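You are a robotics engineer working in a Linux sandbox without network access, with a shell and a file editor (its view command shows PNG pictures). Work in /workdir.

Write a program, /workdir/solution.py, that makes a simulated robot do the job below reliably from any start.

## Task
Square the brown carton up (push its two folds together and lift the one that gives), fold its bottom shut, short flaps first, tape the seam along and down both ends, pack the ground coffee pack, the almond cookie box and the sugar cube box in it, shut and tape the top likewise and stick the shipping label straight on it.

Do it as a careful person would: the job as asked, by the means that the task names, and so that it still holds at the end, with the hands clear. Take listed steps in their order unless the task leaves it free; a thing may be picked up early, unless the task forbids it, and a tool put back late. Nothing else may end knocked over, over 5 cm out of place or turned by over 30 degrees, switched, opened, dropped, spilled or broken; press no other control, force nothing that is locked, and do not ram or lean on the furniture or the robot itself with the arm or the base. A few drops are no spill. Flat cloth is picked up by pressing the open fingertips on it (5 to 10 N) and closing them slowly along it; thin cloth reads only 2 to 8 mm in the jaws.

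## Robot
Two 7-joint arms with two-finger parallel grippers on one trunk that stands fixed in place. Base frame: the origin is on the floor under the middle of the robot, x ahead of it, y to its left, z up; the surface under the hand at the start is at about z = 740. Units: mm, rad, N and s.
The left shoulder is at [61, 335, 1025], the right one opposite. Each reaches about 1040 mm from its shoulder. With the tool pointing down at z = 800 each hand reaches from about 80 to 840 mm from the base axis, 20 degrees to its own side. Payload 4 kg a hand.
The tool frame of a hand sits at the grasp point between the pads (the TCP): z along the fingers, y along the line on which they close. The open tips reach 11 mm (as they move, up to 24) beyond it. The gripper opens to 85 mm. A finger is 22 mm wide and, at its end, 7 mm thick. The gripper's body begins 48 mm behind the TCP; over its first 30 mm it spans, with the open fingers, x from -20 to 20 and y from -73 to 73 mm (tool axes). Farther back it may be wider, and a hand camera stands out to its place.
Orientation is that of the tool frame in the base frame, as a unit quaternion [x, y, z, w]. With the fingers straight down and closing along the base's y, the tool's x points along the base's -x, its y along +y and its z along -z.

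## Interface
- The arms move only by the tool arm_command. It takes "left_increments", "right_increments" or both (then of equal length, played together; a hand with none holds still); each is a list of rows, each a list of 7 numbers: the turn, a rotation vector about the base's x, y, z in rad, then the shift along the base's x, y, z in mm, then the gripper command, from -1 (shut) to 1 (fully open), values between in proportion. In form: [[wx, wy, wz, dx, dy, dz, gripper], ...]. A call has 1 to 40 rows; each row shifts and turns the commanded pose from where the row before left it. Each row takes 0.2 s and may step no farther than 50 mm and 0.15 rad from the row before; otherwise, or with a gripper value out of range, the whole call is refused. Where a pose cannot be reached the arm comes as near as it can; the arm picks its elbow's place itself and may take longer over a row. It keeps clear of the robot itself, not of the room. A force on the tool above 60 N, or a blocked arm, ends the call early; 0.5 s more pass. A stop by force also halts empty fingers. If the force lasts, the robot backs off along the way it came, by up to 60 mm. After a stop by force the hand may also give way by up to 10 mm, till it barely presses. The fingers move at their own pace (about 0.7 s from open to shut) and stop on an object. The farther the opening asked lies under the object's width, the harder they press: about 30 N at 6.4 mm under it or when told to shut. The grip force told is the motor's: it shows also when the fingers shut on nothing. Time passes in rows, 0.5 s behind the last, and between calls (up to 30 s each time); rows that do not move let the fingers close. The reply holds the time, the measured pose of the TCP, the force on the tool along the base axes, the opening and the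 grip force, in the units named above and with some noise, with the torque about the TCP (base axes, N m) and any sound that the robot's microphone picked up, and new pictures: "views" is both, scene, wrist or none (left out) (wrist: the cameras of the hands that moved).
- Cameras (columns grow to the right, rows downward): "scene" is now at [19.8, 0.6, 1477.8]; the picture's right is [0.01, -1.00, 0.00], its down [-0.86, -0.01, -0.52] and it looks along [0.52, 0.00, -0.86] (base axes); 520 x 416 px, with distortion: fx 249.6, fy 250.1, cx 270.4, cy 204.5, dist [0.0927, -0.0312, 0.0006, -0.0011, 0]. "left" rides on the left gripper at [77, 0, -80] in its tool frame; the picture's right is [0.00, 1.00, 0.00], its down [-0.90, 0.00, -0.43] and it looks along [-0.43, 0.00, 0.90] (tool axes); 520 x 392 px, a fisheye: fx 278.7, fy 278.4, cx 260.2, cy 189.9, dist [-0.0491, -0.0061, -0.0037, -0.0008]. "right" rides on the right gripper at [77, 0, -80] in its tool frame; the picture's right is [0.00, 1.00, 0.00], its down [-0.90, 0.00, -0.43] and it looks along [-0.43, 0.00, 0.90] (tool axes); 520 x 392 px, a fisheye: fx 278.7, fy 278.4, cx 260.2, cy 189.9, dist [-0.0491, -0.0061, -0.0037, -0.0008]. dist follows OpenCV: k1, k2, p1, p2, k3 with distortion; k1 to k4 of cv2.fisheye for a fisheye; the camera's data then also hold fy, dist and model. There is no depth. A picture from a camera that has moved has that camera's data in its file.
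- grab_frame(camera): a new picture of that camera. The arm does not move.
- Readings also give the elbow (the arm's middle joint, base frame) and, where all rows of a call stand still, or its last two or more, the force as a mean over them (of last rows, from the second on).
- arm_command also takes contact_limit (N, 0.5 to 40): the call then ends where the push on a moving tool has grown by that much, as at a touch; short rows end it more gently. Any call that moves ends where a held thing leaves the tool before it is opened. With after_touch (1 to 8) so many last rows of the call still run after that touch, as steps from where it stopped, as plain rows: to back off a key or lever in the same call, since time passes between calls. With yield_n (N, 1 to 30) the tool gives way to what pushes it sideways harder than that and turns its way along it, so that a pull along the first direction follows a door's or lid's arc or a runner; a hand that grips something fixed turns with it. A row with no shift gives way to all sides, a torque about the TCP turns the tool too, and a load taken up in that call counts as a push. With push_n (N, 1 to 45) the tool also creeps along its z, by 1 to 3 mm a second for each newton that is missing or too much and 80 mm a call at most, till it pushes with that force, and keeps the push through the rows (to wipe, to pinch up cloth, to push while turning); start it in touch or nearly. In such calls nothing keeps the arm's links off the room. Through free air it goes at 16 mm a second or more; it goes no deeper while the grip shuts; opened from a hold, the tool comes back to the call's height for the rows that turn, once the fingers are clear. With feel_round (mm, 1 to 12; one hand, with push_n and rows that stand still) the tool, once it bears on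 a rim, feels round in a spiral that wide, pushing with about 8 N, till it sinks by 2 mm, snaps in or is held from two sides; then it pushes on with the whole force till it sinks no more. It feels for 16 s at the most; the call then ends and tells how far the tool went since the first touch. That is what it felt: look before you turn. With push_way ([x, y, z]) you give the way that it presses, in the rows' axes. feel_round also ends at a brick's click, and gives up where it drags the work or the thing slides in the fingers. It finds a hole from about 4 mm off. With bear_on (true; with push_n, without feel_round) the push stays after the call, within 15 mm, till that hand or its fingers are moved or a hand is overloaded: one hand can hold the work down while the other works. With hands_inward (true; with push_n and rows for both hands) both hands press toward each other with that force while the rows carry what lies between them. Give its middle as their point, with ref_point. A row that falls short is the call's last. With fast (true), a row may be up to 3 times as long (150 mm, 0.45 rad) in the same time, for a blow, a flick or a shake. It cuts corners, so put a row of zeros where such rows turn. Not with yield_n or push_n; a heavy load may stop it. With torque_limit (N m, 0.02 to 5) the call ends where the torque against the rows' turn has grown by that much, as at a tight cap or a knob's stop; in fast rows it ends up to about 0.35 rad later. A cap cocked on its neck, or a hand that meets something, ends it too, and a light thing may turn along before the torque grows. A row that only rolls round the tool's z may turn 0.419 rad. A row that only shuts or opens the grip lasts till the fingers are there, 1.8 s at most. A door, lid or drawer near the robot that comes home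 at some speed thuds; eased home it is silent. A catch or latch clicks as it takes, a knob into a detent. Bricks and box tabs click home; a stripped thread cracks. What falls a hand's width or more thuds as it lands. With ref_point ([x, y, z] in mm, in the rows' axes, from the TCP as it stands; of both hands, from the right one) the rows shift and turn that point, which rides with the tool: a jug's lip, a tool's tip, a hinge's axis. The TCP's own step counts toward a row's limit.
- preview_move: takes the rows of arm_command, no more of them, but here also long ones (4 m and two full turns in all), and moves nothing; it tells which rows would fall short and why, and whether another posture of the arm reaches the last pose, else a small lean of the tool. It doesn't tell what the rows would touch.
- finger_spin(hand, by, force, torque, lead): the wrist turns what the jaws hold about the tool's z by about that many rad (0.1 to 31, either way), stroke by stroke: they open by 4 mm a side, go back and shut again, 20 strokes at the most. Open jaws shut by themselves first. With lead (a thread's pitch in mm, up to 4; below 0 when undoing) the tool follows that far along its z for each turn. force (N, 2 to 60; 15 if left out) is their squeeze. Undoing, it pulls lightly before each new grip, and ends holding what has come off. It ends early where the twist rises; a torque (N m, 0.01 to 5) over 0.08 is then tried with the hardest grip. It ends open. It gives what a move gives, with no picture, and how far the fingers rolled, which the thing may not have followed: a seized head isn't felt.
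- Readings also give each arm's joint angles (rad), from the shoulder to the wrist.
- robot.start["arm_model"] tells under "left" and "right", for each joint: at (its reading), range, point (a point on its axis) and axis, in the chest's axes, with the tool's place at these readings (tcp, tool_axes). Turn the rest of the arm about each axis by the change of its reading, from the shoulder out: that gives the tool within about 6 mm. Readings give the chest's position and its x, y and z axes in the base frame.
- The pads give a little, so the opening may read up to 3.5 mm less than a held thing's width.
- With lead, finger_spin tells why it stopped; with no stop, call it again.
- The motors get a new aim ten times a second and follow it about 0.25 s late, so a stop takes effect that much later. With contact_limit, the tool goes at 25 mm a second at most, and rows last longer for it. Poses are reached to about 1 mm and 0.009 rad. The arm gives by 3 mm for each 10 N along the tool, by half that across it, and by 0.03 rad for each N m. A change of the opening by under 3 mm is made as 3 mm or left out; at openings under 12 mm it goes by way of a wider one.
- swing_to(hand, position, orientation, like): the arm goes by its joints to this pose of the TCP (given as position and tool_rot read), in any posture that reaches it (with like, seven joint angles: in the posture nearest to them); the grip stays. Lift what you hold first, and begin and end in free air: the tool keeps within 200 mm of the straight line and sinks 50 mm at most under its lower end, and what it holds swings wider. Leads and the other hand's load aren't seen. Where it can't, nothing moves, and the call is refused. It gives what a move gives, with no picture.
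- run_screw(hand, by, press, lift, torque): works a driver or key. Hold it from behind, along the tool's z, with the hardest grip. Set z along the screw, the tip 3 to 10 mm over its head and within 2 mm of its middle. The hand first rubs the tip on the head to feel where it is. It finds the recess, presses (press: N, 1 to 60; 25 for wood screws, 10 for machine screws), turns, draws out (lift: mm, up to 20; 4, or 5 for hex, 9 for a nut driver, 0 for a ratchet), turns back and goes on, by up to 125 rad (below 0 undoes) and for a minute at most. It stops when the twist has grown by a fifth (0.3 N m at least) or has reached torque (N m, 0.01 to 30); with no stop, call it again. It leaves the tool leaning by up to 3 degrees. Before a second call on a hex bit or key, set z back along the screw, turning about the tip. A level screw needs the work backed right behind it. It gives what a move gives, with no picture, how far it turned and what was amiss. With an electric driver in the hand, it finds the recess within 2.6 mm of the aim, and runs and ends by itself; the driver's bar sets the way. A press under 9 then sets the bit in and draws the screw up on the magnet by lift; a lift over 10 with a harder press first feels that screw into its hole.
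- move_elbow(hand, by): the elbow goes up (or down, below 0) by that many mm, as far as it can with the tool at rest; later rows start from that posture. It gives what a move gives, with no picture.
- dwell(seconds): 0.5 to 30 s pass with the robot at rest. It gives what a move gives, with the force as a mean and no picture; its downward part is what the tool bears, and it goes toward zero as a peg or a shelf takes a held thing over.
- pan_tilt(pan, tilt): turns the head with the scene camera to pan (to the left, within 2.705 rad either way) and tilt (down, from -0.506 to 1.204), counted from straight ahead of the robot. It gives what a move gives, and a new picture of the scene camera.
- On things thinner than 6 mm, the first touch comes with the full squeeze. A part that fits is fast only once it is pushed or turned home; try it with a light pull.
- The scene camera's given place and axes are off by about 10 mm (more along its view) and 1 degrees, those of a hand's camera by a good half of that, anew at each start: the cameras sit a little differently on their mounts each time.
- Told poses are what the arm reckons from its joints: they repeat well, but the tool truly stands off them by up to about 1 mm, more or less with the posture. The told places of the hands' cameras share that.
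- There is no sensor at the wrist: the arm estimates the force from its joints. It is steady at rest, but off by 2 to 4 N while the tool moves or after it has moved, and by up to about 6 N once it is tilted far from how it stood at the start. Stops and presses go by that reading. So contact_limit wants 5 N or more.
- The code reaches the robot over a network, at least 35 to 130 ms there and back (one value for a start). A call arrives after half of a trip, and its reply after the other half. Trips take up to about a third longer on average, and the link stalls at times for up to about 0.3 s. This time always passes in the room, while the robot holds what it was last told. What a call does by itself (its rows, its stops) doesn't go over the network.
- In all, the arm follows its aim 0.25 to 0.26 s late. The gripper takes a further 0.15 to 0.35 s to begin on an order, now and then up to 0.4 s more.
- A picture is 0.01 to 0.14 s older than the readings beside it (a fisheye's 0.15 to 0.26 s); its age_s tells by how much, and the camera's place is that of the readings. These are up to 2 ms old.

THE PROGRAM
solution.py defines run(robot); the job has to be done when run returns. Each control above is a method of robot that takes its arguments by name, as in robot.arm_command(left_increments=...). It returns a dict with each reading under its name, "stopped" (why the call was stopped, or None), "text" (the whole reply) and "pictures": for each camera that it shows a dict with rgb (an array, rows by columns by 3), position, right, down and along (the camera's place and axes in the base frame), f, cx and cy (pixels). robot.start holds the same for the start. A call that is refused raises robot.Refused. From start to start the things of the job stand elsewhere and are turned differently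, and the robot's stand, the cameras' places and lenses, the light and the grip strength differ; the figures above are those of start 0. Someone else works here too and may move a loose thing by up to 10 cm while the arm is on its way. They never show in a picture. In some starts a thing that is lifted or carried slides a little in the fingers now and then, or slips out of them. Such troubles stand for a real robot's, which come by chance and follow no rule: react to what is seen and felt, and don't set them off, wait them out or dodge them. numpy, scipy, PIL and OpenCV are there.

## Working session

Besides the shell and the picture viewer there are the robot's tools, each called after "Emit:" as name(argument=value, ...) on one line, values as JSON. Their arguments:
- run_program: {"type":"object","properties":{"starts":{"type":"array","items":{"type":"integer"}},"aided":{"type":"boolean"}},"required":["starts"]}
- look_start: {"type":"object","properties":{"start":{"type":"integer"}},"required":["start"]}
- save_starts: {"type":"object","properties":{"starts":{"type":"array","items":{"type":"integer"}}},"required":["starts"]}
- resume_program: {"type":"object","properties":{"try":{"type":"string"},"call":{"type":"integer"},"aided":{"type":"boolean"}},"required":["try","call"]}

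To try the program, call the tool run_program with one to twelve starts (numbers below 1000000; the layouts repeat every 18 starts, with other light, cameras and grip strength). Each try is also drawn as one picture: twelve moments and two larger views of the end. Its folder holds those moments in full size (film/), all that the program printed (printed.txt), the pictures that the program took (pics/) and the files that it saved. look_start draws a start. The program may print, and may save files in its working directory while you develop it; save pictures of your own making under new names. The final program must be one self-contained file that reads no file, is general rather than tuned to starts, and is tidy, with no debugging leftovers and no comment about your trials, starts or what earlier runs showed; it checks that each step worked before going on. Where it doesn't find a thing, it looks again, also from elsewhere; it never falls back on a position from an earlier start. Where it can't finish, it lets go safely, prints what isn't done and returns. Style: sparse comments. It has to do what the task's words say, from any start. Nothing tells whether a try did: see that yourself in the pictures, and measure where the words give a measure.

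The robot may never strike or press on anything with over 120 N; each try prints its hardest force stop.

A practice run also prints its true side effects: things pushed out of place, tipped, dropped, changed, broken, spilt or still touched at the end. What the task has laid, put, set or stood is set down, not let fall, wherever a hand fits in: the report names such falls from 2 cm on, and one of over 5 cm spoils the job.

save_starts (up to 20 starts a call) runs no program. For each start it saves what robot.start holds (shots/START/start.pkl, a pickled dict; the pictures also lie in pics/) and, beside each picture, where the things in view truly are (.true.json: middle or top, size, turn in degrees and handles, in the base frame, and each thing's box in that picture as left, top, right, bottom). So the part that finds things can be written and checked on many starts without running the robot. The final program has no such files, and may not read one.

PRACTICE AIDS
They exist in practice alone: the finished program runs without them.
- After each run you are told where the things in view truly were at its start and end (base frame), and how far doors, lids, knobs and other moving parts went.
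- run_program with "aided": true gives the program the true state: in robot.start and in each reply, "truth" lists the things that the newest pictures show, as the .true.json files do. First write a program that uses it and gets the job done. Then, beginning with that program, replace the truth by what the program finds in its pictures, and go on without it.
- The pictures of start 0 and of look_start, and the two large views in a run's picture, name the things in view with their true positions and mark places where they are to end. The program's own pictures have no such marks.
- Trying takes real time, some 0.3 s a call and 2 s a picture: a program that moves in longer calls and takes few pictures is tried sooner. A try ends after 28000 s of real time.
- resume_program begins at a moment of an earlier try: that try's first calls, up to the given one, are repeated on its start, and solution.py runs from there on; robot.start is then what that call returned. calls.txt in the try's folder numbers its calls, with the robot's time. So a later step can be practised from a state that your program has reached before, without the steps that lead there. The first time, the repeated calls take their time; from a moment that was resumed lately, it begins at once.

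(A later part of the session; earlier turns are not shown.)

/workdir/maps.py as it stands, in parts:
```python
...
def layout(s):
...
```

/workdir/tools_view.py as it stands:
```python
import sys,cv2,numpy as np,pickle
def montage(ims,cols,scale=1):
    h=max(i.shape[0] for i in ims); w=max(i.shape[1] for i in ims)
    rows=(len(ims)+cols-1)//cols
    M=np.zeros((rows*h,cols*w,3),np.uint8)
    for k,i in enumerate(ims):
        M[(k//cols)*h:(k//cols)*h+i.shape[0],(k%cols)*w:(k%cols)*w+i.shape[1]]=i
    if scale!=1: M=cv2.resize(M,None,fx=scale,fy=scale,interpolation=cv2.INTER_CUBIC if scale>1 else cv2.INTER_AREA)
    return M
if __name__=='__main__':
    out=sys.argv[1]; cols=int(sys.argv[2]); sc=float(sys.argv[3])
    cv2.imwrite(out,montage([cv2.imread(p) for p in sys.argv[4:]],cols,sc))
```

```bash
cd /workdir && cat src/70_job.py; cat mk.py mockall.sh
```

```text
class Job:
    def __init__(self, robot):
        self.bot = Bot(robot)
        self.eyes = Eyes(self.bot)
        self.places, self.box, self.depth = {}, None, None
        self.droops = (0, 35)

    def others(self, *names):
        return {k: v for k, v in self.places.items() if k not in names}

    def park(self, *hands):
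        self.bot.travel({h: [(vec(330, -60 + 460 * SIDE[h], 1080), FORWARD, 85)] for h in hands})

    def survey(self):
        """Finds all things from the head, then has the hands' cameras look closer."""
        bot = self.bot
        self.park(*HANDS)
        self.eyes.calibrate()
        self.places = self.eyes.survey()
        left = [n for n in self.places if n != "leaflet"]
        for _ in range(4):
            poses = {}
            for h in HANDS:
                own = np.array([middle(n, self.places[n]) for n in left if (n in ("flat carton", "tape gun")) == (h == "right")])
                if len(own):
                    ahead = own[own[:, 0] > own[:, 0].max() - 270]
                    poses[h] = vec(np.clip(ahead[:, 0].mean() + 40, 380, 690), (ahead[:, 1].min() + ahead[:, 1].max()) / 2, SAFE)
            if len(poses) == 2:
                poses["left"][1] = max(poses["left"][1], poses["right"][1] + 260)
            bot.travel({h: [(p, within_reach(h, p, FORWARD), 85)] for h, p in poses.items()}, settle=1)
            for h in poses:
                seen = self.eyes.closer(h, {n: self.places[n] for n in left})
                self.places.update(seen)
                left = [n for n in left if n not in seen]
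            if not left:
                break
        self.depth = ground(self.places)

    def refind(self, name, cams):
        """Looks at a thing once more; tells whether it still lies where it did."""
        before, now = self.places[name], self.eyes.find(name, self.places[name], cams)
        if now is None:
            self.park(*HANDS)
            now = self.eyes.search(name)
        self.places[name] = now
        return norm(now.c - before.c) < 14 and abs(wrap(now.yaw - before.yaw)) < 6

    def slide(self, goal):
        """Drags the flat carton under the fingertips of both hands."""
        bot, flat = self.bot, self.places["flat carton"]
        turn = wrap(-90 - (flat.yaw + goal.yaw) / 2)

        def way(h, z):
            return [press_pose(h, slide_place(self.places["flat carton"], goal, k), turn, z) for k in np.linspace(0, 1, 6)]
        bot.travel({h: way(h, 110)[:1] + way(h, 6) for h in HANDS}, 880, settle=1)
        if not self.refind("flat carton", HANDS):
            return
        bot.both(lambda h: way(h, 25)[:1], step=30)
        bot.both(lambda h: way(h, 5.5)[:1], step=6, settle=1)
        bot.both(lambda h: way(h, 5.5), step=18, turn=0.08, settle=1)
        bot.both(lambda h: way(h, 110)[-1:], settle=1)
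        self.places["flat carton"] = goal
        self.refind("flat carton", HANDS)

    def square(self):
        """Pushes the folds together, lifts the left one and bends it past upright so that the tube stays open."""
        bot = self.bot
        for _ in range(6):
            flat = self.places["flat carton"]
            goal = squaring_place(bot.arm, self.places)
            if goal is not flat:
                self.slide(goal)
                continue

            def folds(h, z=0, gap=8):
                flat = self.places["flat carton"]
                return shifted(lifter_pose(flat, 0, 200 + gap) if h == "left" else blocker_pose(flat, 0, gap + 1), Z * z)
            ways = opening_paths(flat)
            ways["left"].append(overbend_pose(flat, 132))
            bot.travel({h: [folds(h, 85), folds(h), *ways[h][::4], ways[h][-1]] for h in HANDS}, 870, settle=1)
            if not self.refind("flat carton", HANDS):
                continue
            bot.both(lambda h: [folds(h, 62)])
            if not bot.both(lambda h: [folds(h)], step=8, touch=12) and bot.both(lambda h: [folds(h, 0, -9)], step=4, touch=8):
                break
            bot.both(lambda h: [shifted(bot.pose(h), Z * 90)])
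        else:
            raise Trouble("the flat carton can't be taken by its folds")
        flat = self.places["flat carton"]
        flat = flat.moved(flat.local((bot.p["left"] + bot.p["right"]) / 2)[0] - 70, 0)
        bot.play(opening_paths(flat), step=25, settle=1)
        dbg_peek(bot, "open")
        bot.go("left", *(overbend_pose(flat, a) for a in (110, 115, 120, 125, 129, 132)), step=18, settle=1)
        bot.wait(12)
        bot.go("left", *(overbend_pose(flat, a) for a in range(125, 94, -5)), shifted(overbend_pose(flat, 90), Z * 40), step=18)
        self.box = flat.moved(170 - SHOVE, 0, 90)
        del self.places["flat carton"]

    def look_over(self, state, top):
        """Measures the carton from above with the right hand's camera; the left hand waits beside it."""
        p = self.bot.p["left"]
        aside = vec(430, max(p[1], self.box.c[1] + 270), max(p[2], 1000))
        self.bot.travel({"right": [overlook_pose(self.box, top)], "left": [(aside, FORWARD, 85)]}, 1000, settle=1)
        box = self.eyes.carton(state, self.box, "right")
        if box is None:
            raise Trouble("the carton isn't seen " + state)
        self.box = box

    def carry(self, path, down):
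        """Takes the carton between both hands along path(hand, gap) and sets it down at down(hand, lift, gap)."""
        bot = self.bot
        bot.travel({h: [shifted(path(h, 45)[0], Z * 60), *path(h, -6)[::3], down(h, 0, -6), down(h, 60, 45)] for h in HANDS})
        bot.both(lambda h: path(h, 45)[:1] + path(h, 22)[:1], settle=3)
        free = dict(bot.force)
        for gap in (-6, -10, -14):
            bot.both(lambda h: path(h, gap)[:1], step=6, settle=3)
            squeeze = np.mean([(bot.force[h] - free[h]) @ self.box.e2 * SIDE[h] for h in HANDS])
            dbg("   squeeze %.1f at %d" % (squeeze, gap))
            if squeeze > 6:
                break
        else:
            raise Trouble("the hands don't hold the carton")
        bot.both(lambda h: path(h, gap) + [down(h, 12, gap)], step=25, carrying=True)
        bot.both(lambda h: [down(h, -1, gap)], step=4, touch=6)
        dbg_peek(bot, "set")
        bot.both(lambda h: [shifted(bot.pose(h), down(h, 0, 8)[0] - down(h, 0, gap)[0])], step=8)
        bot.both(lambda h: [down(h, 25, 30), down(h, 130, 60)], step=35)

    def stand(self):
        """Squares the tube between the hands and stands it bottom up."""
        self.look_over("lying", 208)
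        tube, spot = self.box, working_place(self.bot.arm, self.places, self.depth, RIM_DOWN, self.droops)
        self.carry(lambda h, gap: standing_path(h, tube, spot, gap), lambda h, lift, gap: clamp_pose(h, spot, 121 + lift, 180, gap, *STAND_HOLD))
        self.box = spot
        self.look_over("open, bottom up", 241)

    def flip(self):
        self.look_over("shut, bottom up", RIM_DOWN + 4)
        box, spot = self.box, working_place(self.bot.arm, self.places, self.depth, RIM_UP, self.droops)
        self.carry(lambda h, gap: flipping_path(h, box, spot, gap), lambda h, lift, gap: clamp_pose(h, spot, 55 + lift, 0, gap, *FLIP_HOLD))
        self.box = spot

    def spread(self):
        """Bends the long top flaps outward, to make room for the hand."""
        bot, flaps = self.bot, spread_flaps(self.box, RIM_UP)
        bot.travel({h: [shifted(f.pose(0, 8), Z * 50), f.pose(0, 8), f.pose(90)] for h, f in flaps.items()}, 990)
        bot.both(lambda h: [flaps[h].pose(0, 8)], step=20)
        bot.both(lambda h: [flaps[h].pose(a) for a in range(0, 86, 17)], step=14, settle=6)
        dbg_peek(bot, "spread")
        bot.both(lambda h: [flaps[h].pose(60), flaps[h].pose(35), shifted(flaps[h].pose(30), Z * 80)], step=25)
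        self.look_over("open", RIM_UP + 70)

    def shut(self, rim, splay):
        """Folds the short flaps, then the long ones, which stand out by up to splay; the left hand stays on the seam."""
        bot, box = self.bot, self.box
        short, long = short_flaps(box, rim), long_flaps(box, rim)

        def beside(h):
            pose = long[h].pose(-splay, 18)
            return [shifted(pose, long[h].out * splay * 0.6 + Z * 70), shifted(pose, long[h].out * splay * 0.6), pose]

        def fold(h):
            return [long[h].pose(a) for a in range(-splay, 91, 15)] + [long[h].pose(90, -3)]
        bot.travel({h: [shifted(f.pose(0, 22), Z * 50), f.pose(0, 22), f.pose(120), *beside(h)[::2], long[h].pose(90)] for h, f in short.items()}, TABLE + rim + 120)
        bot.both(lambda h: [short[h].pose(0, 22)], step=25)
        bot.both(lambda h: [short[h].pose(a) for a in range(0, 121, 15)], step=14, settle=12)
        dbg_peek(bot, "short")
        press = tips_at(tool(-Z, -box.e2), box.at(0, -38, rim - 20), 85)
        off = {h: [f.pose(70), shifted(f.pose(60), Z * 75)] for h, f in short.items()}
        bot.play({"left": off["left"] + beside("left"), "right": off["right"] + [shifted(press, Z * 115), shifted(press, Z * 70)]}, step=40)
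        bot.go("right", press, step=14, settle=1)
        dbg_peek(bot, "pressed")
        bot.go("left", *fold("left"), step=16, settle=1)
        dbg_peek(bot, "long 1")
        bot.go("right", shifted(press, Z * 115), *beside("right"))
        bot.go("right", *fold("right"), step=16, settle=6)
        dbg_peek(bot, "long 2")
        span = span_pose(box, rim)
        off = {h: [f.pose(60), shifted(f.pose(45), Z * 40)] for h, f in long.items()}
        bot.play({"left": off["left"] + [shifted(span, Z * 90 + box.e2 * 40)], "right": off["right"] + [(box.at(0, -210, rim + 130), FORWARD, 60)]})
        bot.go("left", shifted(span, Z * 50), settle=2)
        free = bot.force["left"][2]
        bot.go("left", shifted(span, -Z * 15), step=12, settle=3)
        dbg_peek(bot, "span %.1f" % (bot.force["left"][2] - free))
        box = self.eyes.carton("shut, bottom up" if rim == RIM_DOWN else "shut", box, "left")
        if box is None or not 10 < bot.force["left"][2] - free < 40:
            raise Trouble("the flaps don't shut")
        self.box = box

    def fetch_gun(self):
        bot = self.bot

        def grip(z):
            gun = self.places["tape gun"]
            return gun.at(*GUN_GRIP[:2], 29 + GUN_GRIP[2] + z), gun.R @ FORWARD, 55
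        for _ in range(4):
            bot.travel({"right": [grip(110), grip(0), grip(250)]}, 960, settle=1)
            if not self.refind("tape gun", ["right"]):
                continue
            bot.go("right", grip(50))
            if not bot.go("right", grip(0), step=8, touch=15) and 16 < bot.jaws("right", 0, 6) < 28:
                bot.go("right", (*grip(120)[:2], 0), (*grip(270)[:2], 0), step=35, settle=2, carrying=True)
                return self.eyes.gun(Gun())
            bot.jaws("right", 55)
        raise Trouble("the tape gun can't be taken")

    def return_gun(self, gun):
        """Lowers the gun onto its place; if its nose hangs, it turns level in the fingers as it lands."""
        bot, home = self.bot, self.places["tape gun"]

        def grip(z):
            return home.at(*gun.p[:2], max(29 + gun.p[2], 27) + z), home.R @ FORWARD, 0
        hang = 205 * sind(max(gun.droop, 0))
        bot.travel({"right": [grip(250), grip(0)]}, carrying=True)
        bot.go("right", grip(hang + 20), carrying=True)
        bot.go("right", grip(0), step=10, settle=1)
        bot.jaws("right", 55)
        bot.shift("right", Z * 110, settle=1)
        self.refind("tape gun", ["right"])

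    def tape(self, rim):
        """Rolls tape up the far wall, along the seam and down the near wall, and cuts it there."""
        bot, box, top = self.bot, self.box, rim + 4
        gun = self.fetch_gun()

        def roll(*marks, **how):
            bot.heard = ""
            touched = bot.go("right", *(gun.pose(box, *m) for m in marks), carrying=True, **how)
            dbg_roller(bot, gun, box, marks[-1])
            return touched
        bot.travel({"right": gun.course(box, top, FAR_LEAN)}, carrying=True)
        roll((140, top + 20, FAR_LEAN), (138, top - 50, FAR_LEAN), step=30, settle=2)
        gun = self.eyes.gun(gun)
        if not roll((128, top - 50, FAR_LEAN), (102, top - 50, FAR_LEAN), step=4, touch=6):
            raise Trouble("the tape gun doesn't meet the carton")
        wall = (bot.p["right"] - gun.pose(box, 0, top - 50, FAR_LEAN)[0]) @ box.e1
        r = ROLLER_R - 6
        roll((wall - 4, top - 50, FAR_LEAN), step=3, settle=3)
        roll((wall - 4, top, FAR_LEAN), step=6, settle=2)
        roll(*((wall - 10.5 + r * cosd(a), top + r * sind(a), FAR_LEAN) for a in (30, 60, 90)), (80, top + r, FAR_LEAN), step=4, settle=2)
        dbg_peek(bot, "on top")
        side = side_pose(box, rim)
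        bot.go("left", shifted(bot.pose("left"), Z * 40), (side[0] + box.e2 * 60 - box.e1 * 60 + Z * 60, tool(-Z - box.e2 * 0.5, box.e1 + box.e2), 85), shifted(side, Z * 15))
        bot.go("left", shifted(side, -Z * 10), step=10, settle=2)
        dbg_peek(bot, "side")
        gun = self.eyes.gun(gun)
        roll((0, top + r, FAR_LEAN), step=8, settle=2)
        roll((-96, top + r, NEAR_LEAN), step=8, settle=3)
        dbg_peek(bot, "near")
        r = 3
        roll(*((-104 - r * sind(a), top + (r + (90 - a) / 30) * cosd(a), NEAR_LEAN) for a in (0, 30, 60, 90)), (-104 - r, top - 8, NEAR_LEAN), step=4, settle=3)
        roll((-104 - r, top - 35, NEAR_LEAN), step=6, settle=3)
        roll((-104 - r, top - 64, NEAR_LEAN), step=6, settle=3)
        dbg_peek(bot, "down")
        for lean in (-46, -42, -38, -34):
            roll((-104 - r - (lean + 46) / 3, top - 64, lean), step=6, settle=2)
            if "snap" in bot.heard:
                break
        roll((-135, top - 66, -36), step=6)
        dbg_peek(bot, "cut")
        roll((-135, top - 30, -30, -120), (-80, top + 20, -25, -170), step=30)
        self.droops = (gun.droop,)
        bot.go("left", shifted(side, Z * 30 + box.e2 * 30), shifted(side, Z * 100 + box.e2 * 80))
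        self.return_gun(gun)

    def pick(self, name):
        bot, size = self.bot, GOODS[name]

        def grasp(z, turn=0):
            return shifted(grasp_pose(self.places[name].moved(0, 0, turn), size), Z * z)

        def ease(turn):
            return min(0.3, bot.arm["left"].best([grasp(200, turn), grasp(0, turn)])[0]) - abs(roll_of("left", grasp(0, turn)[1]) + 50) / 1000
        for _ in range(4):
            self.places[name] = self.places[name].moved(0, 0, max((0, 180), key=ease))
            bot.travel({"left": [grasp(85), grasp(0), grasp(200)]}, 970, settle=1)
            if not self.refind(name, ["left"]):
                continue
            bot.go("left", grasp(35))
            if not bot.go("left", grasp(0), step=8, touch=10) and abs(bot.jaws("left", size[1] - 8) + 1.5 - size[1]) < 5:
                away = unit((self.places[name].c - self.places["label"].c)) * 15
                bot.go("left", *((grasp(z)[0] + away, *bot.pose("left")[1:]) for z in (15, 205)), step=35, settle=1, carrying=True)
                return
            bot.jaws("left", size[1] + 18)
        raise Trouble("the %s can't be taken" % name)

    def pack(self):
        bot = self.bot
        self.park("right")
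        for name, along, level in (("ground coffee pack", 36, FLOOR), ("almond cookie box", -36, FLOOR), ("sugar cube box", 31, FLOOR + 40)):
            size = GOODS[name]
            self.pick(name)
            self.eyes.held(name)
            p, R, _ = stow_pose(self.box, size, along, level)
            held = bot.grip["left"]
            bot.travel({"left": [(p + Z * (200 - level), R, held), (p, R, held)]}, 965, carrying=True)
            bot.go("left", (p + Z * 14, R, held), step=20, carrying=True)
            bot.go("left", (p - Z * 3, R, held), step=4, touch=6)
            dbg_peek(bot, "stowed", "left")
            bot.jaws("left", size[1] + 12)
            bot.shift("left", Z * (200 - level), step=30, settle=1)
            del self.places[name]
            self.eyes.carton("open", self.box, "left")

    def label(self):
        """Takes the label by its free end, holds it to a long flap while the other hand sticks it, then presses it all over."""
        bot = self.bot
        self.look_over("shut", RIM_UP + 4)
        self.park("right")
        box, goal, top = self.box, self.box.moved(0, 38), RIM_UP + 4
        for _ in range(4):
            beside, on, lay = label_poses(self.places["label"], goal, top)
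            bot.travel({"left": [shifted(beside, Z * 50), beside, on, shifted(on, Z * 120), shifted(lay, Z * 70), shifted(lay, -box.e1 * 40)]}, 960, settle=1)
            if self.refind("label", ["left"]):
                break
        else:
            raise Trouble("the label can't be taken")
        label = self.places["label"]
        beside, on, lay = label_poses(label, goal, top)
        bot.go("left", beside, step=25)
        bot.go("left", on, step=10, settle=1)
        bot.jaws("left", 0, 5)
        bot.shift("left", Z * 20, step=7)
        bot.shift("left", Z * 100 - label.e1 * 30, step=30, settle=1)
        self.eyes.held("label")
        bot.go("left", shifted(lay, Z * 70), shifted(lay, Z * 35), step=35)
        finger = tips_at(tool(-Z + box.e2 * 0.6, -box.e2), goal.at(28, -5, top), 0, 11)
        bot.travel({"right": [shifted(finger, Z * 80 - box.e2 * 50), finger]}, 960)
        bot.go("left", lay, step=8, settle=1)
        dbg_peek(bot, "label down", "right")
        bot.go("right", shifted(finger, Z * 25), step=25)
        bot.go("right", shifted(finger, -Z * 8), step=4, touch=8)
        bot.go("left", (lay[0] + Z * 3, lay[1], 16), settle=3)
        bot.shift("left", -box.e1 * 40, step=6)
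        dbg_peek(bot, "label free", "right")
        aside = (box.at(0, 260, top + 150), tool(-Z + lay[1][:, 2], lay[1][:, 0]), 16)
        bot.play({"left": [shifted(bot.pose("left"), Z * 40 + box.e2 * 20), aside], "right": [shifted(finger, Z * 40)]})
        R = tool(-Z, box.e1)
        for a in (36, 0, -36):
            dab = tips_at(R, goal.at(a, 0, top), 26)
            bot.go("right", shifted(dab, Z * 25), shifted(dab, Z * 8), step=25)
            bot.go("right", shifted(dab, -Z * 10), step=4, touch=8)
            bot.go("right", shifted(dab, Z * 25), step=15)
        bot.travel({"right": [overlook_pose(box, top - 40)]}, 900, settle=1)
        self.eyes.carton("shut", box, "right")
        self.park("right")

    def steps(self):
        return (("finding the things", self.survey), ("squaring the carton", self.square), ("standing it bottom up", self.stand),
                ("folding the bottom", lambda: self.shut(RIM_DOWN, 0)), ("taping the bottom", lambda: self.tape(RIM_DOWN)),
                ("turning the carton over", self.flip), ("opening the top", self.spread), ("packing", self.pack),
                ("folding the top", lambda: self.shut(RIM_UP, 60)), ("taping the top", lambda: self.tape(RIM_UP)), ("labelling", self.label))


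def middle(name, place):
    return place.at(70 * (name == "flat carton"), 0)


def run(robot):
    robot = dbg_robot(robot)
    job = Job(robot)
    steps = job.steps()
    for k, (name, step) in enumerate(steps):
        if dbg_stage(job, k, name): continue
        try:
            step()
        except (Trouble, robot.Refused) as trouble:
            dbg_fail(job, trouble)
            print("Stopped: %s. Not done: %s." % (trouble, ", ".join(n for n, _ in steps[k:])))
            return
    dbg_stage(job, len(steps), "end")
"""mk.py [truth|final] [until=K] [resume=RUN:STAGE] [nopeek] -> solution.py"""
import sys,re,glob,py_compile,pickle,base64
a=sys.argv[1:]; opt=dict(x.split('=') for x in a if '=' in x)
files=sorted(glob.glob('/workdir/src/[0-9]*.py'))
if 'truth' in a: files=[f for f in files if '44_eyes' not in f]
if 'final' in a: files=[f for f in files if '05_dbg' not in f and '45_truth' not in f]
parts=[open(f).read() for f in files]
if 'truth' not in a: parts=[p.split('\n\nclass Eyes:\n    """Stand-in')[0] for p in parts]
s=''.join(parts)
if 'final' in a: s=''.join(l for l in s.splitlines(True) if not re.search(r'\bdbg\w*\(',l))
r=None
if 'resume' in opt:
    run,k=opt['resume'].split(':'); r=open(f'/workdir/runs/{run}/stage{k}.txt').read(); print('resume at call',pickle.loads(base64.b64decode(r))['calls'])
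s=s.replace('RESUME, UNTIL, PEEK = None, 99, True','RESUME, UNTIL, PEEK = %r, %s, %s'%(r,opt.get('until',99),'nopeek' not in a))
out=opt.get('out','/workdir/solution.py'); open(out,'w').write(s); py_compile.compile(out,doraise=True); print(s.count('\n'),'lines')
#!/bin/bash
cd /workdir; python3 mk.py truth out=tmp/sol_mock.py >/dev/null || exit
(python3 mock.py ${1:-35} 0 2 4 6 8 10 12 14 16 > tmp/k1 2>&1 & python3 mock.py ${2:-0} 1 3 5 7 9 11 13 15 17 > tmp/k2 2>&1; wait); cat tmp/k1 tmp/k2 | sed -e 's/left/L/g;s/right/R/g' -e 's/ calls=[0-9]* cpu=[0-9]*//' | grep -v '^ *$' | cut -c1-200
```

```bash
cd /workdir && cat mock.py; time ./mockall.sh
```

```text
"""Kinematic stand-in: python3 mock.py DROOP S... ; reports unreachable rows, near misses with things and between the hands."""
import sys,json,numpy as np,importlib.util,os,time
os.environ['MOCK_DROOP']=sys.argv[1]
from scipy.spatial.transform import Rotation as Rot
from scipy.spatial import cKDTree
import dv,maps
LEAF=json.load(open('/workdir/tmp/leaf.json')) if os.path.exists('/workdir/tmp/leaf.json') else {}
class Refused(Exception): pass
class Mock:
    Refused=Refused
    def __init__(s,n,m):
        s.m=m; s.start=dv.start(n); T=maps.layout(n)
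        if 'carton leaflet' not in T: T['carton leaflet']=LEAF.get(str(n%18)) or dict(centre=[max(p[0] for p in maps.rect(T['brown carton']['centre'],T['brown carton']['yaw'],-100,240,-120,120))+130,-250,873],yaw=-90)
        s.start['truth']=[dict(t,name=k) for k,t in T.items()]; s.t=0; s.n=0; s.pics=0; s.notes={}; s.swings=[]
        s.arm={h:m.Arm(s.start,h) for h in m.HANDS}; s.q={h:s.arm[h].at.copy() for h in m.HANDS}
        s.p={h:np.array(s.start[h+'_position']) for h in m.HANDS}; s.R={h:Rot.from_quat(s.start[h+'_tool_rot']).as_matrix() for h in m.HANDS}; s.w={h:85 for h in m.HANDS}
    def note(s,kind,v):
        k=(s.m.dbg_where(),kind); s.notes[k]=min(s.notes.get(k,1e9),v)
    def reply(s,stop=None,heard=''):
        r=dict(s.start); r.update(text='',t=s.t,stopped=stop,heard=heard); s.n+=1; w=s.m.dbg_where().split(':')[0]; job=s.m.JOB[0]
        for h in s.m.HANDS:
            r[h+'_position']=list(s.p[h]); r[h+'_tool_rot']=list(Rot.from_matrix(s.R[h]).as_quat()); r[h+'_joint angles']=list(s.q[h])
            r[h+'_grip_width']=21 if w=='fetch_gun' and s.w[h]==0 else s.w[h]+6 if w=='pick' else s.w[h]
            r[h+'_elbow']=list(s.arm[h].forward(s.q[h])[2][3]); F=np.zeros(3)
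            if w=='carry' and np.linalg.norm(s.p['left']-s.p['right'])<200: F[1]=12*s.m.SIDE[h]
            if w=='shut' and s.p[h][2]<(920 if job.box and 'ground coffee pack' in job.places else 854): F[2]=23
            r[h+'_wrist_force']=list(F)
        return r
    def check(s,hands):
        m=s.m; job=m.JOB[0]; pts={h:m.hand_points((s.p[h],s.R[h],s.w[h])) for h in m.HANDS}; w=m.dbg_where().split(':')[0]
        d=cKDTree(pts['left']).query(pts['right'])[0].min()
        if d<(4 if w in('shut','tape') else 25): s.note('hands',d)
        A,B=(s.arm[h].forward(s.q[h])[2] for h in m.HANDS); L=np.linspace(0,1,8)[:,None]
        seg=lambda P,t:np.vstack([P[3]+(P[5]-P[3])*L,P[5]+(t-P[5])*L*0.55])
        d=cKDTree(seg(A,s.p['left'])).query(seg(B,s.p['right']))[0].min()
        if d<125: s.note('arms',d)
        for h in hands:
            if pts[h][:,2].min()<741: s.note(h+' table',pts[h][:,2].min()-740)
            for n,p in job.places.items():
                if n=='flat carton' or (n=='tape gun' and w in('fetch_gun','return_gun','tape') and h=='right') or (n in m.GOODS and w in('pick','pack')) or (n=='label' and w=='label'): continue
                key=(n,id(p))
                if key not in s.rooms: s.rooms[key]=(m.Room({n:p}),p)
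                g=s.rooms[key][0].gap(pts[h])
                if g<4: s.note(h+' '+n,g)
    rooms={}
    def arm_command(s,**k):
        m=s.m; hs=[h for h in m.HANDS if k.get(h+'_increments')]; ln={len(k[h+'_increments']) for h in hs}; assert len(ln)==1; n=ln.pop(); assert 1<=n<=40
        for i in range(n):
            for h in hs:
                r=k[h+'_increments'][i]; a=np.array(r[:3]); d=np.array(r[3:6])
                assert np.linalg.norm(d)<=50 and np.linalg.norm(a)<=0.15 and abs(r[6])<=1,(h,r)
                s.p[h]=s.p[h]+d; s.R[h]=Rot.from_rotvec(a).as_matrix()@s.R[h]; s.w[h]=(r[6]+1)*42.5
                s.q[h],ok=s.arm[h].inverse(s.p[h],s.R[h],s.q[h])
                lim=np.nonzero(np.minimum(s.q[h]-s.arm[h].range[:,0],s.arm[h].range[:,1]-s.q[h])<0.01)[0]+1
                if not ok: s.note(h+' UNR %s'%lim,-np.linalg.norm(s.arm[h].forward(s.q[h])[0]-s.p[h]))
                elif len(lim): s.note(h+' limit %s'%lim,0)
                s.t+=(max(0.2,np.linalg.norm(d)/25) if 'contact_limit' in k else 0.2)/len(hs)
            s.check(hs)
        s.t+=0.6; w=m.dbg_where().split(':')[0]
        touch=k.get('contact_limit') in (6,8) and w in('square','tape')
        return s.reply('row %d changed by'%n if touch else None,'rip snap')
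    def swing_to(s,hand,position,orientation,like=None):
        s.p[hand]=np.array(position); s.R[hand]=Rot.from_quat(orientation).as_matrix(); q=s.q[hand]; s.q[hand],ok=s.arm[hand].inverse(s.p[hand],s.R[hand],like); s.t+=1+3*np.abs(q-s.q[hand]).max()
        s.swings.append('%s%s%.0f'%(s.m.dbg_where()[:4],hand[0].upper()+'!'*int(q[5]*s.q[hand][5]<0),np.abs(q-s.q[hand]).max()))
        return s.reply()
    def grab_frame(s,camera): s.t+=0.1; s.pics+=1; return s.reply()
    def dwell(s,seconds): s.t+=seconds; return s.reply()
    def __getattr__(s,n): return lambda **k: s.reply()
if __name__=='__main__':
    for n in map(int,sys.argv[2:]):
        os.makedirs(f'/workdir/tmp/mock{n}',exist_ok=True); os.chdir(f'/workdir/tmp/mock{n}'); t=time.time()
        sp=importlib.util.spec_from_file_location('sol','/workdir/tmp/sol_mock.py'); m=importlib.util.module_from_spec(sp); sp.loader.exec_module(m)
        r=Mock(n,m); m.run(r); print('start %d t=%.0f calls=%d cpu=%.0f'%(n,r.t,r.n,time.time()-t),' '.join(r.swings),'\n    ','; '.join('%s %s %.0f'%(*k,v) for k,v in list(r.notes.items())[:5]),flush=True)
start 0 t=500 stanR2 carrL!2 stanR1 retuR0 spreL4 pickL1 shutL3 labeL3 labeL!2 
     carry:956 R limit [6] 0; stand:964 R UNR [6] -7; stand:964 R limit [6] 0; shut:993 arms 118; shut:1009 L limit [7] 0
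start 2 t=535 survL3 slidL1 carrR1 shutL3 retuR0 flipL2 carrL1 carrR1 spreL!5 spreL3 pickL3 labeL2 
     carry:952 L limit [4] 0; carry:952 L UNR [4] -2; carry:956 L limit [4] 0; shut:1009 L limit [7] 0; shut:1009 L UNR [7] -0
start 4 t=466 carrL1 carrR1 spreL4 
     label:1155 L UNR [4] -33; label:1155 L UNR [4 5] -2; label:1155 L UNR [5] -84; label:1155 L UNR [5 7] -85; label:1158 L UNR [5 7] -47
start 6 t=490 survR3 carrL1 tapeR0 carrL0 carrR1 spreL4 packL3 labeL!3 
     pick:1105 L UNR [4 6] -373; pick:1105 L UNR [4] -334; pick:1105 L leaflet -57; pick:1108 L UNR [4] -325; pick:1108 L leaflet -69
start 8 t=513 carrL1 carrR1 shutL3 flipL3 carrL1 spreL!5 spreL3 labeL!3 
     slide:889 L almond cookie box -5; slide:890 L almond cookie box 2; shut:1009 L UNR [7] -0; shut:1009 L UNR [6 7] -18; shut:1010 L UNR [6 7] -2
start 10 t=475 stanL!3 spreL4 labeL!3 
start 12 t=500 survR3 stanR1 carrL1 carrR1 carrL0 spreL2 pickL1 shutL2 labeL3 labeL!2 
     shut:993 L UNR [4] -150; shut:1009 L UNR [7] -1; shut:1010 L UNR [7] -1; shut:1012 L UNR [7] -1; tape:1072 L UNR [7] -1
start 14 t=491 carrL1 carrR1 spreL4 shutL5 labeL3 labeL!2 
     shut:1009 L limit [7] 0; shut:1009 L UNR [7] -0; shut:1010 L UNR [7] -1; shut:1012 L UNR [7] -1; tape:1072 L UNR [7] -1
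start 16 t=498 survR3 carrL2 carrR1 spreL4 pickL1 shutL3 labeL3 labeL!2 
     pick:1108 L label 2; pick:1109 L label -9; pick:1111 L label 3; shut:1009 L UNR [7] -1; shut:1010 L UNR [7] -1
start 1 t=528 survR3 stanR1 carrL2 carrR0 tapeR2 retuR1 carrL!4 spreL!3 pickL1 shutL3 tapeR1 retuR1 labeL3 labeL!2 
     shut:1009 L UNR [7] -1; shut:1010 L UNR [7] -1; shut:1012 L UNR [7] -1; tape:1072 L UNR [7] -1
start 3 t=536 carrL1 carrR2 shutL6 tapeR2 retuR1 flipL3 carrL1 carrR1 spreL!3 pickL1 shutL3 tapeR1 retuR0 labeL3 labeL!2 
     shut:1009 L UNR [7] -1; shut:1010 L UNR [7] -1; shut:1012 L UNR [7] -1; tape:1072 L UNR [7] -1
start 5 t=464 tapeR1 retuR1 spreL4 tapeR1 retuR1 labeL2 
     pick:1108 L label -3; pick:1109 L label -16; pick:1111 L label 0
start 7 t=523 survR3 carrL2 carrR1 tapeR2 retuR1 carrL!4 spreL!3 shutL6 tapeR0 labeL3 labeL!3 
     shut:1009 L UNR [7] -0; shut:1010 L UNR [7] -1; shut:1012 L UNR [7] -1; tape:1072 L UNR [7] -0
start 9 t=461 tapeR1 retuR1 spreL4 tapeR1 labeL2 
     pick:1108 L label 1; pick:1109 L label -8
start 11 t=505 carrL1 shutL6 tapeR2 retuR1 flipL3 carrL1 carrR1 spreL!3 tapeR1 retuR0 labeL!3 
     shut:1009 L UNR [7] -1; shut:1010 L UNR [7] -1; shut:1012 L UNR [7] -1; tape:1072 L UNR [7] -1
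start 13 t=511 stanR2 shutL4 tapeR2 retuR1 flipL3 carrL1 spreL!3 shutL6 tapeR1 labeL3 
     shut:1009 L UNR [7] -1; shut:1010 L UNR [7] -1; shut:1012 L UNR [7] -1; tape:1072 L UNR [7] -1; label:1142 L UNR [6] -5
start 15 t=512 carrL1 carrR1 shutL6 tapeR1 retuR1 flipL3 carrL1 carrR1 spreL!3 packL3 tapeR1 labeL!2 
     square:913 R tape gun 4; square:920 R tape gun 4; shut:1009 L UNR [7] -1; shut:1010 L UNR [7] -1; shut:1012 L UNR [7] -1
start 17 t=545 survR3 carrL1 carrR1 shutL6 tapeR2 retuR1 flipL3 carrL1 carrR1 spreL!3 pickL2 shutL3 tapeR1 retuR1 labeL3 labeL!2 
     shut:1009 L UNR [7] -1; shut:1010 L UNR [7] -1; shut:1012 L UNR [7] -1; tape:1072 L UNR [7] -1
real	0m55.472s
user	1m44.900s
sys	0m2.824s
```

```bash
cd /workdir && cat maps.py | head -50; cat dv.py; cat dev/cam.py
```

```text
from dv import *
import re
def layout(s):
    T=things(s)
    for k in range(1,12):
        if os.path.exists(f'/workdir/shots/{s+18*k}'):
            for n,t in things(s+18*k).items(): T.setdefault(n,t)
    if 'brown carton' not in T:
        t=T.get('brown carton inside')
        if t:
            hh=np.cross(Z,rot(Z,t['yaw'])[:,0]); T['brown carton']=dict(centre=list(vec(*t.get('centre',t.get('top')))+hh*44.5),yaw=t['yaw'])
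    return T
def rect(c,yaw,a0,a1,b0,b1):
    R=rot(Z,yaw)[:2,:2]; return np.array([[a0,b0],[a1,b0],[a1,b1],[a0,b1]])@R.T+np.array(c[:2])
def draw(s,sc=0.27):
    T=layout(s); im=np.full((int(860*sc),int(1150*sc),3),255,np.uint8)
    px=lambda P:np.stack([(450-P[...,1])*sc,(1020-P[...,0])*sc],-1).astype(np.int32)
    for x in range(200,1001,100): cv2.line(im,*map(tuple,px(np.array([[x,450],[x,-700]]))),(225,225,225) if x!=500 else (150,150,150))
    for y in range(-600,401,100): cv2.line(im,*map(tuple,px(np.array([[160,y],[1020,y]]))),(225,225,225) if y else (150,150,150))
    col={'ground coffee pack':(0,0,220),'almond cookie box':(0,200,230),'sugar cube box':(220,100,0),'label feeder':(60,60,60),'shipping label':(200,200,200),'carton leaflet':(120,200,120)}
    for n,c in col.items():
        if n in T:
            t=T[n]; a,b=t['size'][0]/2,t['size'][1]/2; cv2.fillPoly(im,[px(rect(t['centre'],t['yaw'],-a,a,-b,b))],c)
    t=T.get('brown carton',dict(centre=[0,0],yaw=0)); cv2.fillPoly(im,[px(rect(t['centre'],t['yaw'],-100,240,-120,120))],(90,140,190)); cv2.polylines(im,[px(rect(t['centre'],t['yaw'],-100,-95,-120,120))],True,(0,0,0))
    if 'red tape gun' in T:
        t=T['red tape gun']; cv2.fillPoly(im,[px(rect(t['centre'],t['yaw'],-22,152,-62,62))],(0,120,255)); cv2.fillPoly(im,[px(rect(t['centre'],t['yaw'],-152,-22,-28,-6))],(0,0,200))
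    if 'red napkin' in T: cv2.circle(im,tuple(map(int,px(np.array(T['red napkin']['centre'][:2])))),int(90*sc),(150,150,255))
    cv2.putText(im,str(s),(5,20),0,0.6,(0,0,0),2); cv2.rectangle(im,(0,0),im.shape[1::-1],(0,0,0))
    return im
if __name__=='__main__':
    save('a',montage([draw(s) for s in range(18)],5))
import json,glob,os,sys
exec(open('/workdir/dev/base.py').read()); exec(open('/workdir/dev/cam.py').read())
from tools_view import montage
def loadpic(path):
    path=path.replace('.png','')
    d=json.load(open(path+'.json')); d['rgb']=cv2.imread(path+'.png')[...,::-1].copy(); return d
def load(path): return View(loadpic(path))
def plane(v,o,ex,ey,rx,ry,res=0.25,grid=10):
    a=np.arange(rx[0],rx[1],res); b=np.arange(ry[1],ry[0],-res)
    P=np.asarray(o,float)+a[None,:,None]*np.asarray(ex,float)+b[:,None,None]*np.asarray(ey,float)
    im=v.sample(P)[...,::-1].copy()
    if grid:
        ov=im.copy()
        for g in range(int(np.ceil(rx[0]/grid))*grid,int(rx[1]),grid):
            c=int(round((g-rx[0])/res)); cv2.line(ov,(c,0),(c,im.shape[0]),(255,255,0) if g%(5*grid) else (0,255,0),1)
            if g%(2*grid)==0: cv2.putText(im,str(g),(c+2,12),0,0.4,(0,255,255),1); cv2.putText(ov,str(g),(c+2,12),0,0.4,(0,255,255),1)
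        for g in range(int(np.ceil(ry[0]/grid))*grid,int(ry[1]),grid):
            c=int(round((ry[1]-g)/res)); cv2.line(ov,(0,c),(im.shape[1],c),(255,255,0) if g%(5*grid) else (0,255,0),1)
            if g%(2*grid)==0: cv2.putText(im,str(g),(2,c-2),0,0.4,(0,255,255),1); cv2.putText(ov,str(g),(2,c-2),0,0.4,(0,255,255),1)
        im=cv2.addWeighted(im,0.7,ov,0.3,0)
    return im
def save(n,im): cv2.imwrite('/workdir/tmp/'+n+'.png',im)
exec(open('/workdir/dev/kin.py').read())
import pickle
def start(s): return pickle.load(open(f'/workdir/shots/{s}/start.pkl','rb'))
def things(s):
    T={}
    for c in ('scene','left','right'):
        for t in json.load(open(f'/workdir/shots/{s}/pics/000_{c}.true.json'))['things']: T[t['name']]=t
    return T
def follow(arm,q,poses,verbose=True):
    p,R,_,_=arm.forward(q); allok=True
    for name,p1,R1 in poses:
        a=turn_between(R,R1); n=int(max(np.linalg.norm(p1-p)/30,np.linalg.norm(a)/0.1))+1; ok=True; m=9
        for k in range(1,n+1):
            q,o=arm.inverse(p+(p1-p)*k/n,Rot.from_rotvec(a*k/n).as_matrix()@R,q); ok&=o
        p,R=p1,R1; pts=arm.forward(q)[2]; allok&=ok
        if verbose: print(name.ljust(10),'ok ' if ok else 'BAD',np.round(q,2),'elbow',np.round(pts[3]),'wrist',np.round(pts[5]))
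    return q,allok


class View:
    """A picture with the camera that took it."""

    def __init__(self, pic):
        self.rgb = np.asarray(pic["rgb"])
        self.eye = vec(*pic["position"])
        self.axes = Rot.from_matrix(np.column_stack([pic["right"], pic["down"], pic["along"]])).as_matrix()
        self.f = vec(pic["f"], pic.get("fy", pic["f"]))
        self.c = vec(pic["cx"], pic["cy"])
        self.k = np.zeros(5)
        d = np.asarray(pic.get("dist", []), float)
        self.k[:len(d)] = d
        self.fisheye = pic.get("model") == "fisheye"

    def project(self, P):
        q = (np.asarray(P, float) - self.eye) @ self.axes
        x, y, z = q[..., 0], q[..., 1], q[..., 2]
        k = self.k
        if self.fisheye:
            r = np.maximum(np.hypot(x, y), 1e-9)
            t = np.arctan2(r, z)
            s = t * (1 + t**2 * (k[0] + t**2 * (k[1] + t**2 * (k[2] + t**2 * k[3])))) / r
            uv, bad = np.stack([x * s, y * s], -1), t > 1.25
        else:
            x, y = x / np.maximum(z, 1e-6), y / np.maximum(z, 1e-6)
            r = x * x + y * y
            s = 1 + r * (k[0] + r * (k[1] + r * k[4]))
            uv = np.stack([x * s + 2 * k[2] * x * y + k[3] * (r + 2 * x * x),
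                           y * s + k[2] * (r + 2 * y * y) + 2 * k[3] * x * y], -1)
            bad = r > 2.6
        return np.where(bad[..., None], -1e4, uv * self.f + self.c)

    def rays(self, uv):
        uv = np.asarray(uv, float)
        K = np.array([[self.f[0], 0, self.c[0]], [0, self.f[1], self.c[1]], [0, 0, 1]])
        pts = uv.reshape(-1, 1, 2)
        xy = cv2.fisheye.undistortPoints(pts, K, self.k[:4]) if self.fisheye else cv2.undistortPoints(pts, K, self.k)
        d = np.concatenate([xy.reshape(-1, 2), np.ones((len(pts), 1))], 1) @ self.axes.T
        return (d / np.linalg.norm(d, axis=1, keepdims=True)).reshape(uv.shape[:-1] + (3,))

    def at_height(self, uv, z):
        d = self.rays(uv)
        return self.eye + d * ((z - self.eye[2]) / d[..., 2])[..., None]

    def sample(self, P, image=None):
        uv = self.project(P).astype(np.float32)
        return cv2.remap(self.rgb if image is None else image, uv[..., 0], uv[..., 1], cv2.INTER_LINEAR)
```

```bash
cd /workdir && python3 -c "
import maps
for n in range(18):
    T=maps.layout(n); print(n,' '.join('%s(%.0f,%.0f,%.0f)'%(k.split()[1][:4],*t['centre'][:2],t['yaw']) for k,t in sorted(T.items()) if 'yaw' in t and k in ('brown carton','red tape gun','shipping label','ground coffee pack','almond cookie box','sugar cube box','carton leaflet')))
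"; ls tmp/*.png | head -30
```

```text
0 cook(275,252,-153) cart(360,-152,-106) leaf(785,-183,-91) coff(356,32,5) tape(456,-470,5) labe(531,30,-93) cube(463,172,114)
1 cook(290,109,-11) cart(518,-214,-31) coff(307,-26,-1) tape(425,-581,6) labe(582,26,-85) cube(431,22,-124)
2 cook(316,297,-21) cart(356,-51,-92) leaf(702,-136,-93) coff(312,165,90) tape(378,-360,0) labe(552,194,-81) cube(431,173,-70)
3 cook(325,45,88) cart(433,-181,-92) coff(281,-91,-88) tape(419,-553,1) labe(567,22,-91) cube(475,-22,176)
4 cook(273,234,123) cart(401,-117,-80) leaf(790,-172,-94) coff(268,71,168) tape(461,-443,3) labe(545,132,-78) cube(446,121,-172)
5 cook(498,162,93) cart(567,-167,-59) coff(494,28,9) tape(603,-508,-4) labe(706,77,-94) cube(614,103,-106)
6 cook(454,139,-95) cart(496,-160,-92) coff(489,13,170) tape(586,-496,10) labe(662,91,-123) cube(775,-126,72)
7 cook(277,95,94) cart(422,-202,-95) leaf(760,-239,-89) coff(390,0,9) tape(418,-548,-6) labe(540,38,-120) cube(397,121,80)
8 cook(393,-197,33) cart(636,-215,-79) coff(421,8,-88) tape(531,-554,3) labe(706,-26,-90) cube(568,13,-75)
9 cook(483,286,-43) cart(690,-48,-95) coff(507,143,-14) tape(624,-421,2) labe(757,175,-72) cube(645,192,104)
10 cook(379,203,20) cart(522,-122,-4) coff(367,84,14) tape(484,-420,26) labe(664,119,-97) cube(504,125,-86)
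11 cook(538,149,-180) cart(574,-126,-91) leaf(820,-265,-92) coff(442,37,-107) tape(512,-536,5) labe(697,100,-104) cube(579,28,-16)
12 cook(452,82,110) cart(567,-254,-89) leaf(824,-424,-88) coff(437,-29,3) tape(511,-591,1) labe(688,-61,-90) cube(578,-66,-154)
13 cook(497,228,-81) cart(560,-85,-119) coff(378,87,165) tape(498,-451,13) labe(628,152,-128) cube(352,195,153)
14 cook(442,238,-100) cart(429,-135,-72) coff(381,84,1) tape(515,-456,1) labe(668,101,-93) cube(512,117,173)
15 cook(487,151,-131) cart(429,-149,-76) coff(433,23,-11) tape(514,-463,6) labe(697,102,-77) cube(725,-33,-152)
16 cook(519,-40,159) cart(450,-195,-90) leaf(839,-295,-90) coff(385,-15,2) tape(494,-568,5) labe(625,25,-90) cube(519,96,44)
17 cook(366,93,-13) cart(429,-206,-78) coff(367,-19,30) tape(532,-533,13) labe(653,36,-88) cube(514,24,-113)
tmp/a.png
tmp/b.png
tmp/c.png
tmp/m.png
```

```bash
cd /workdir && python3 maps.py
```

```text
(no output)
```

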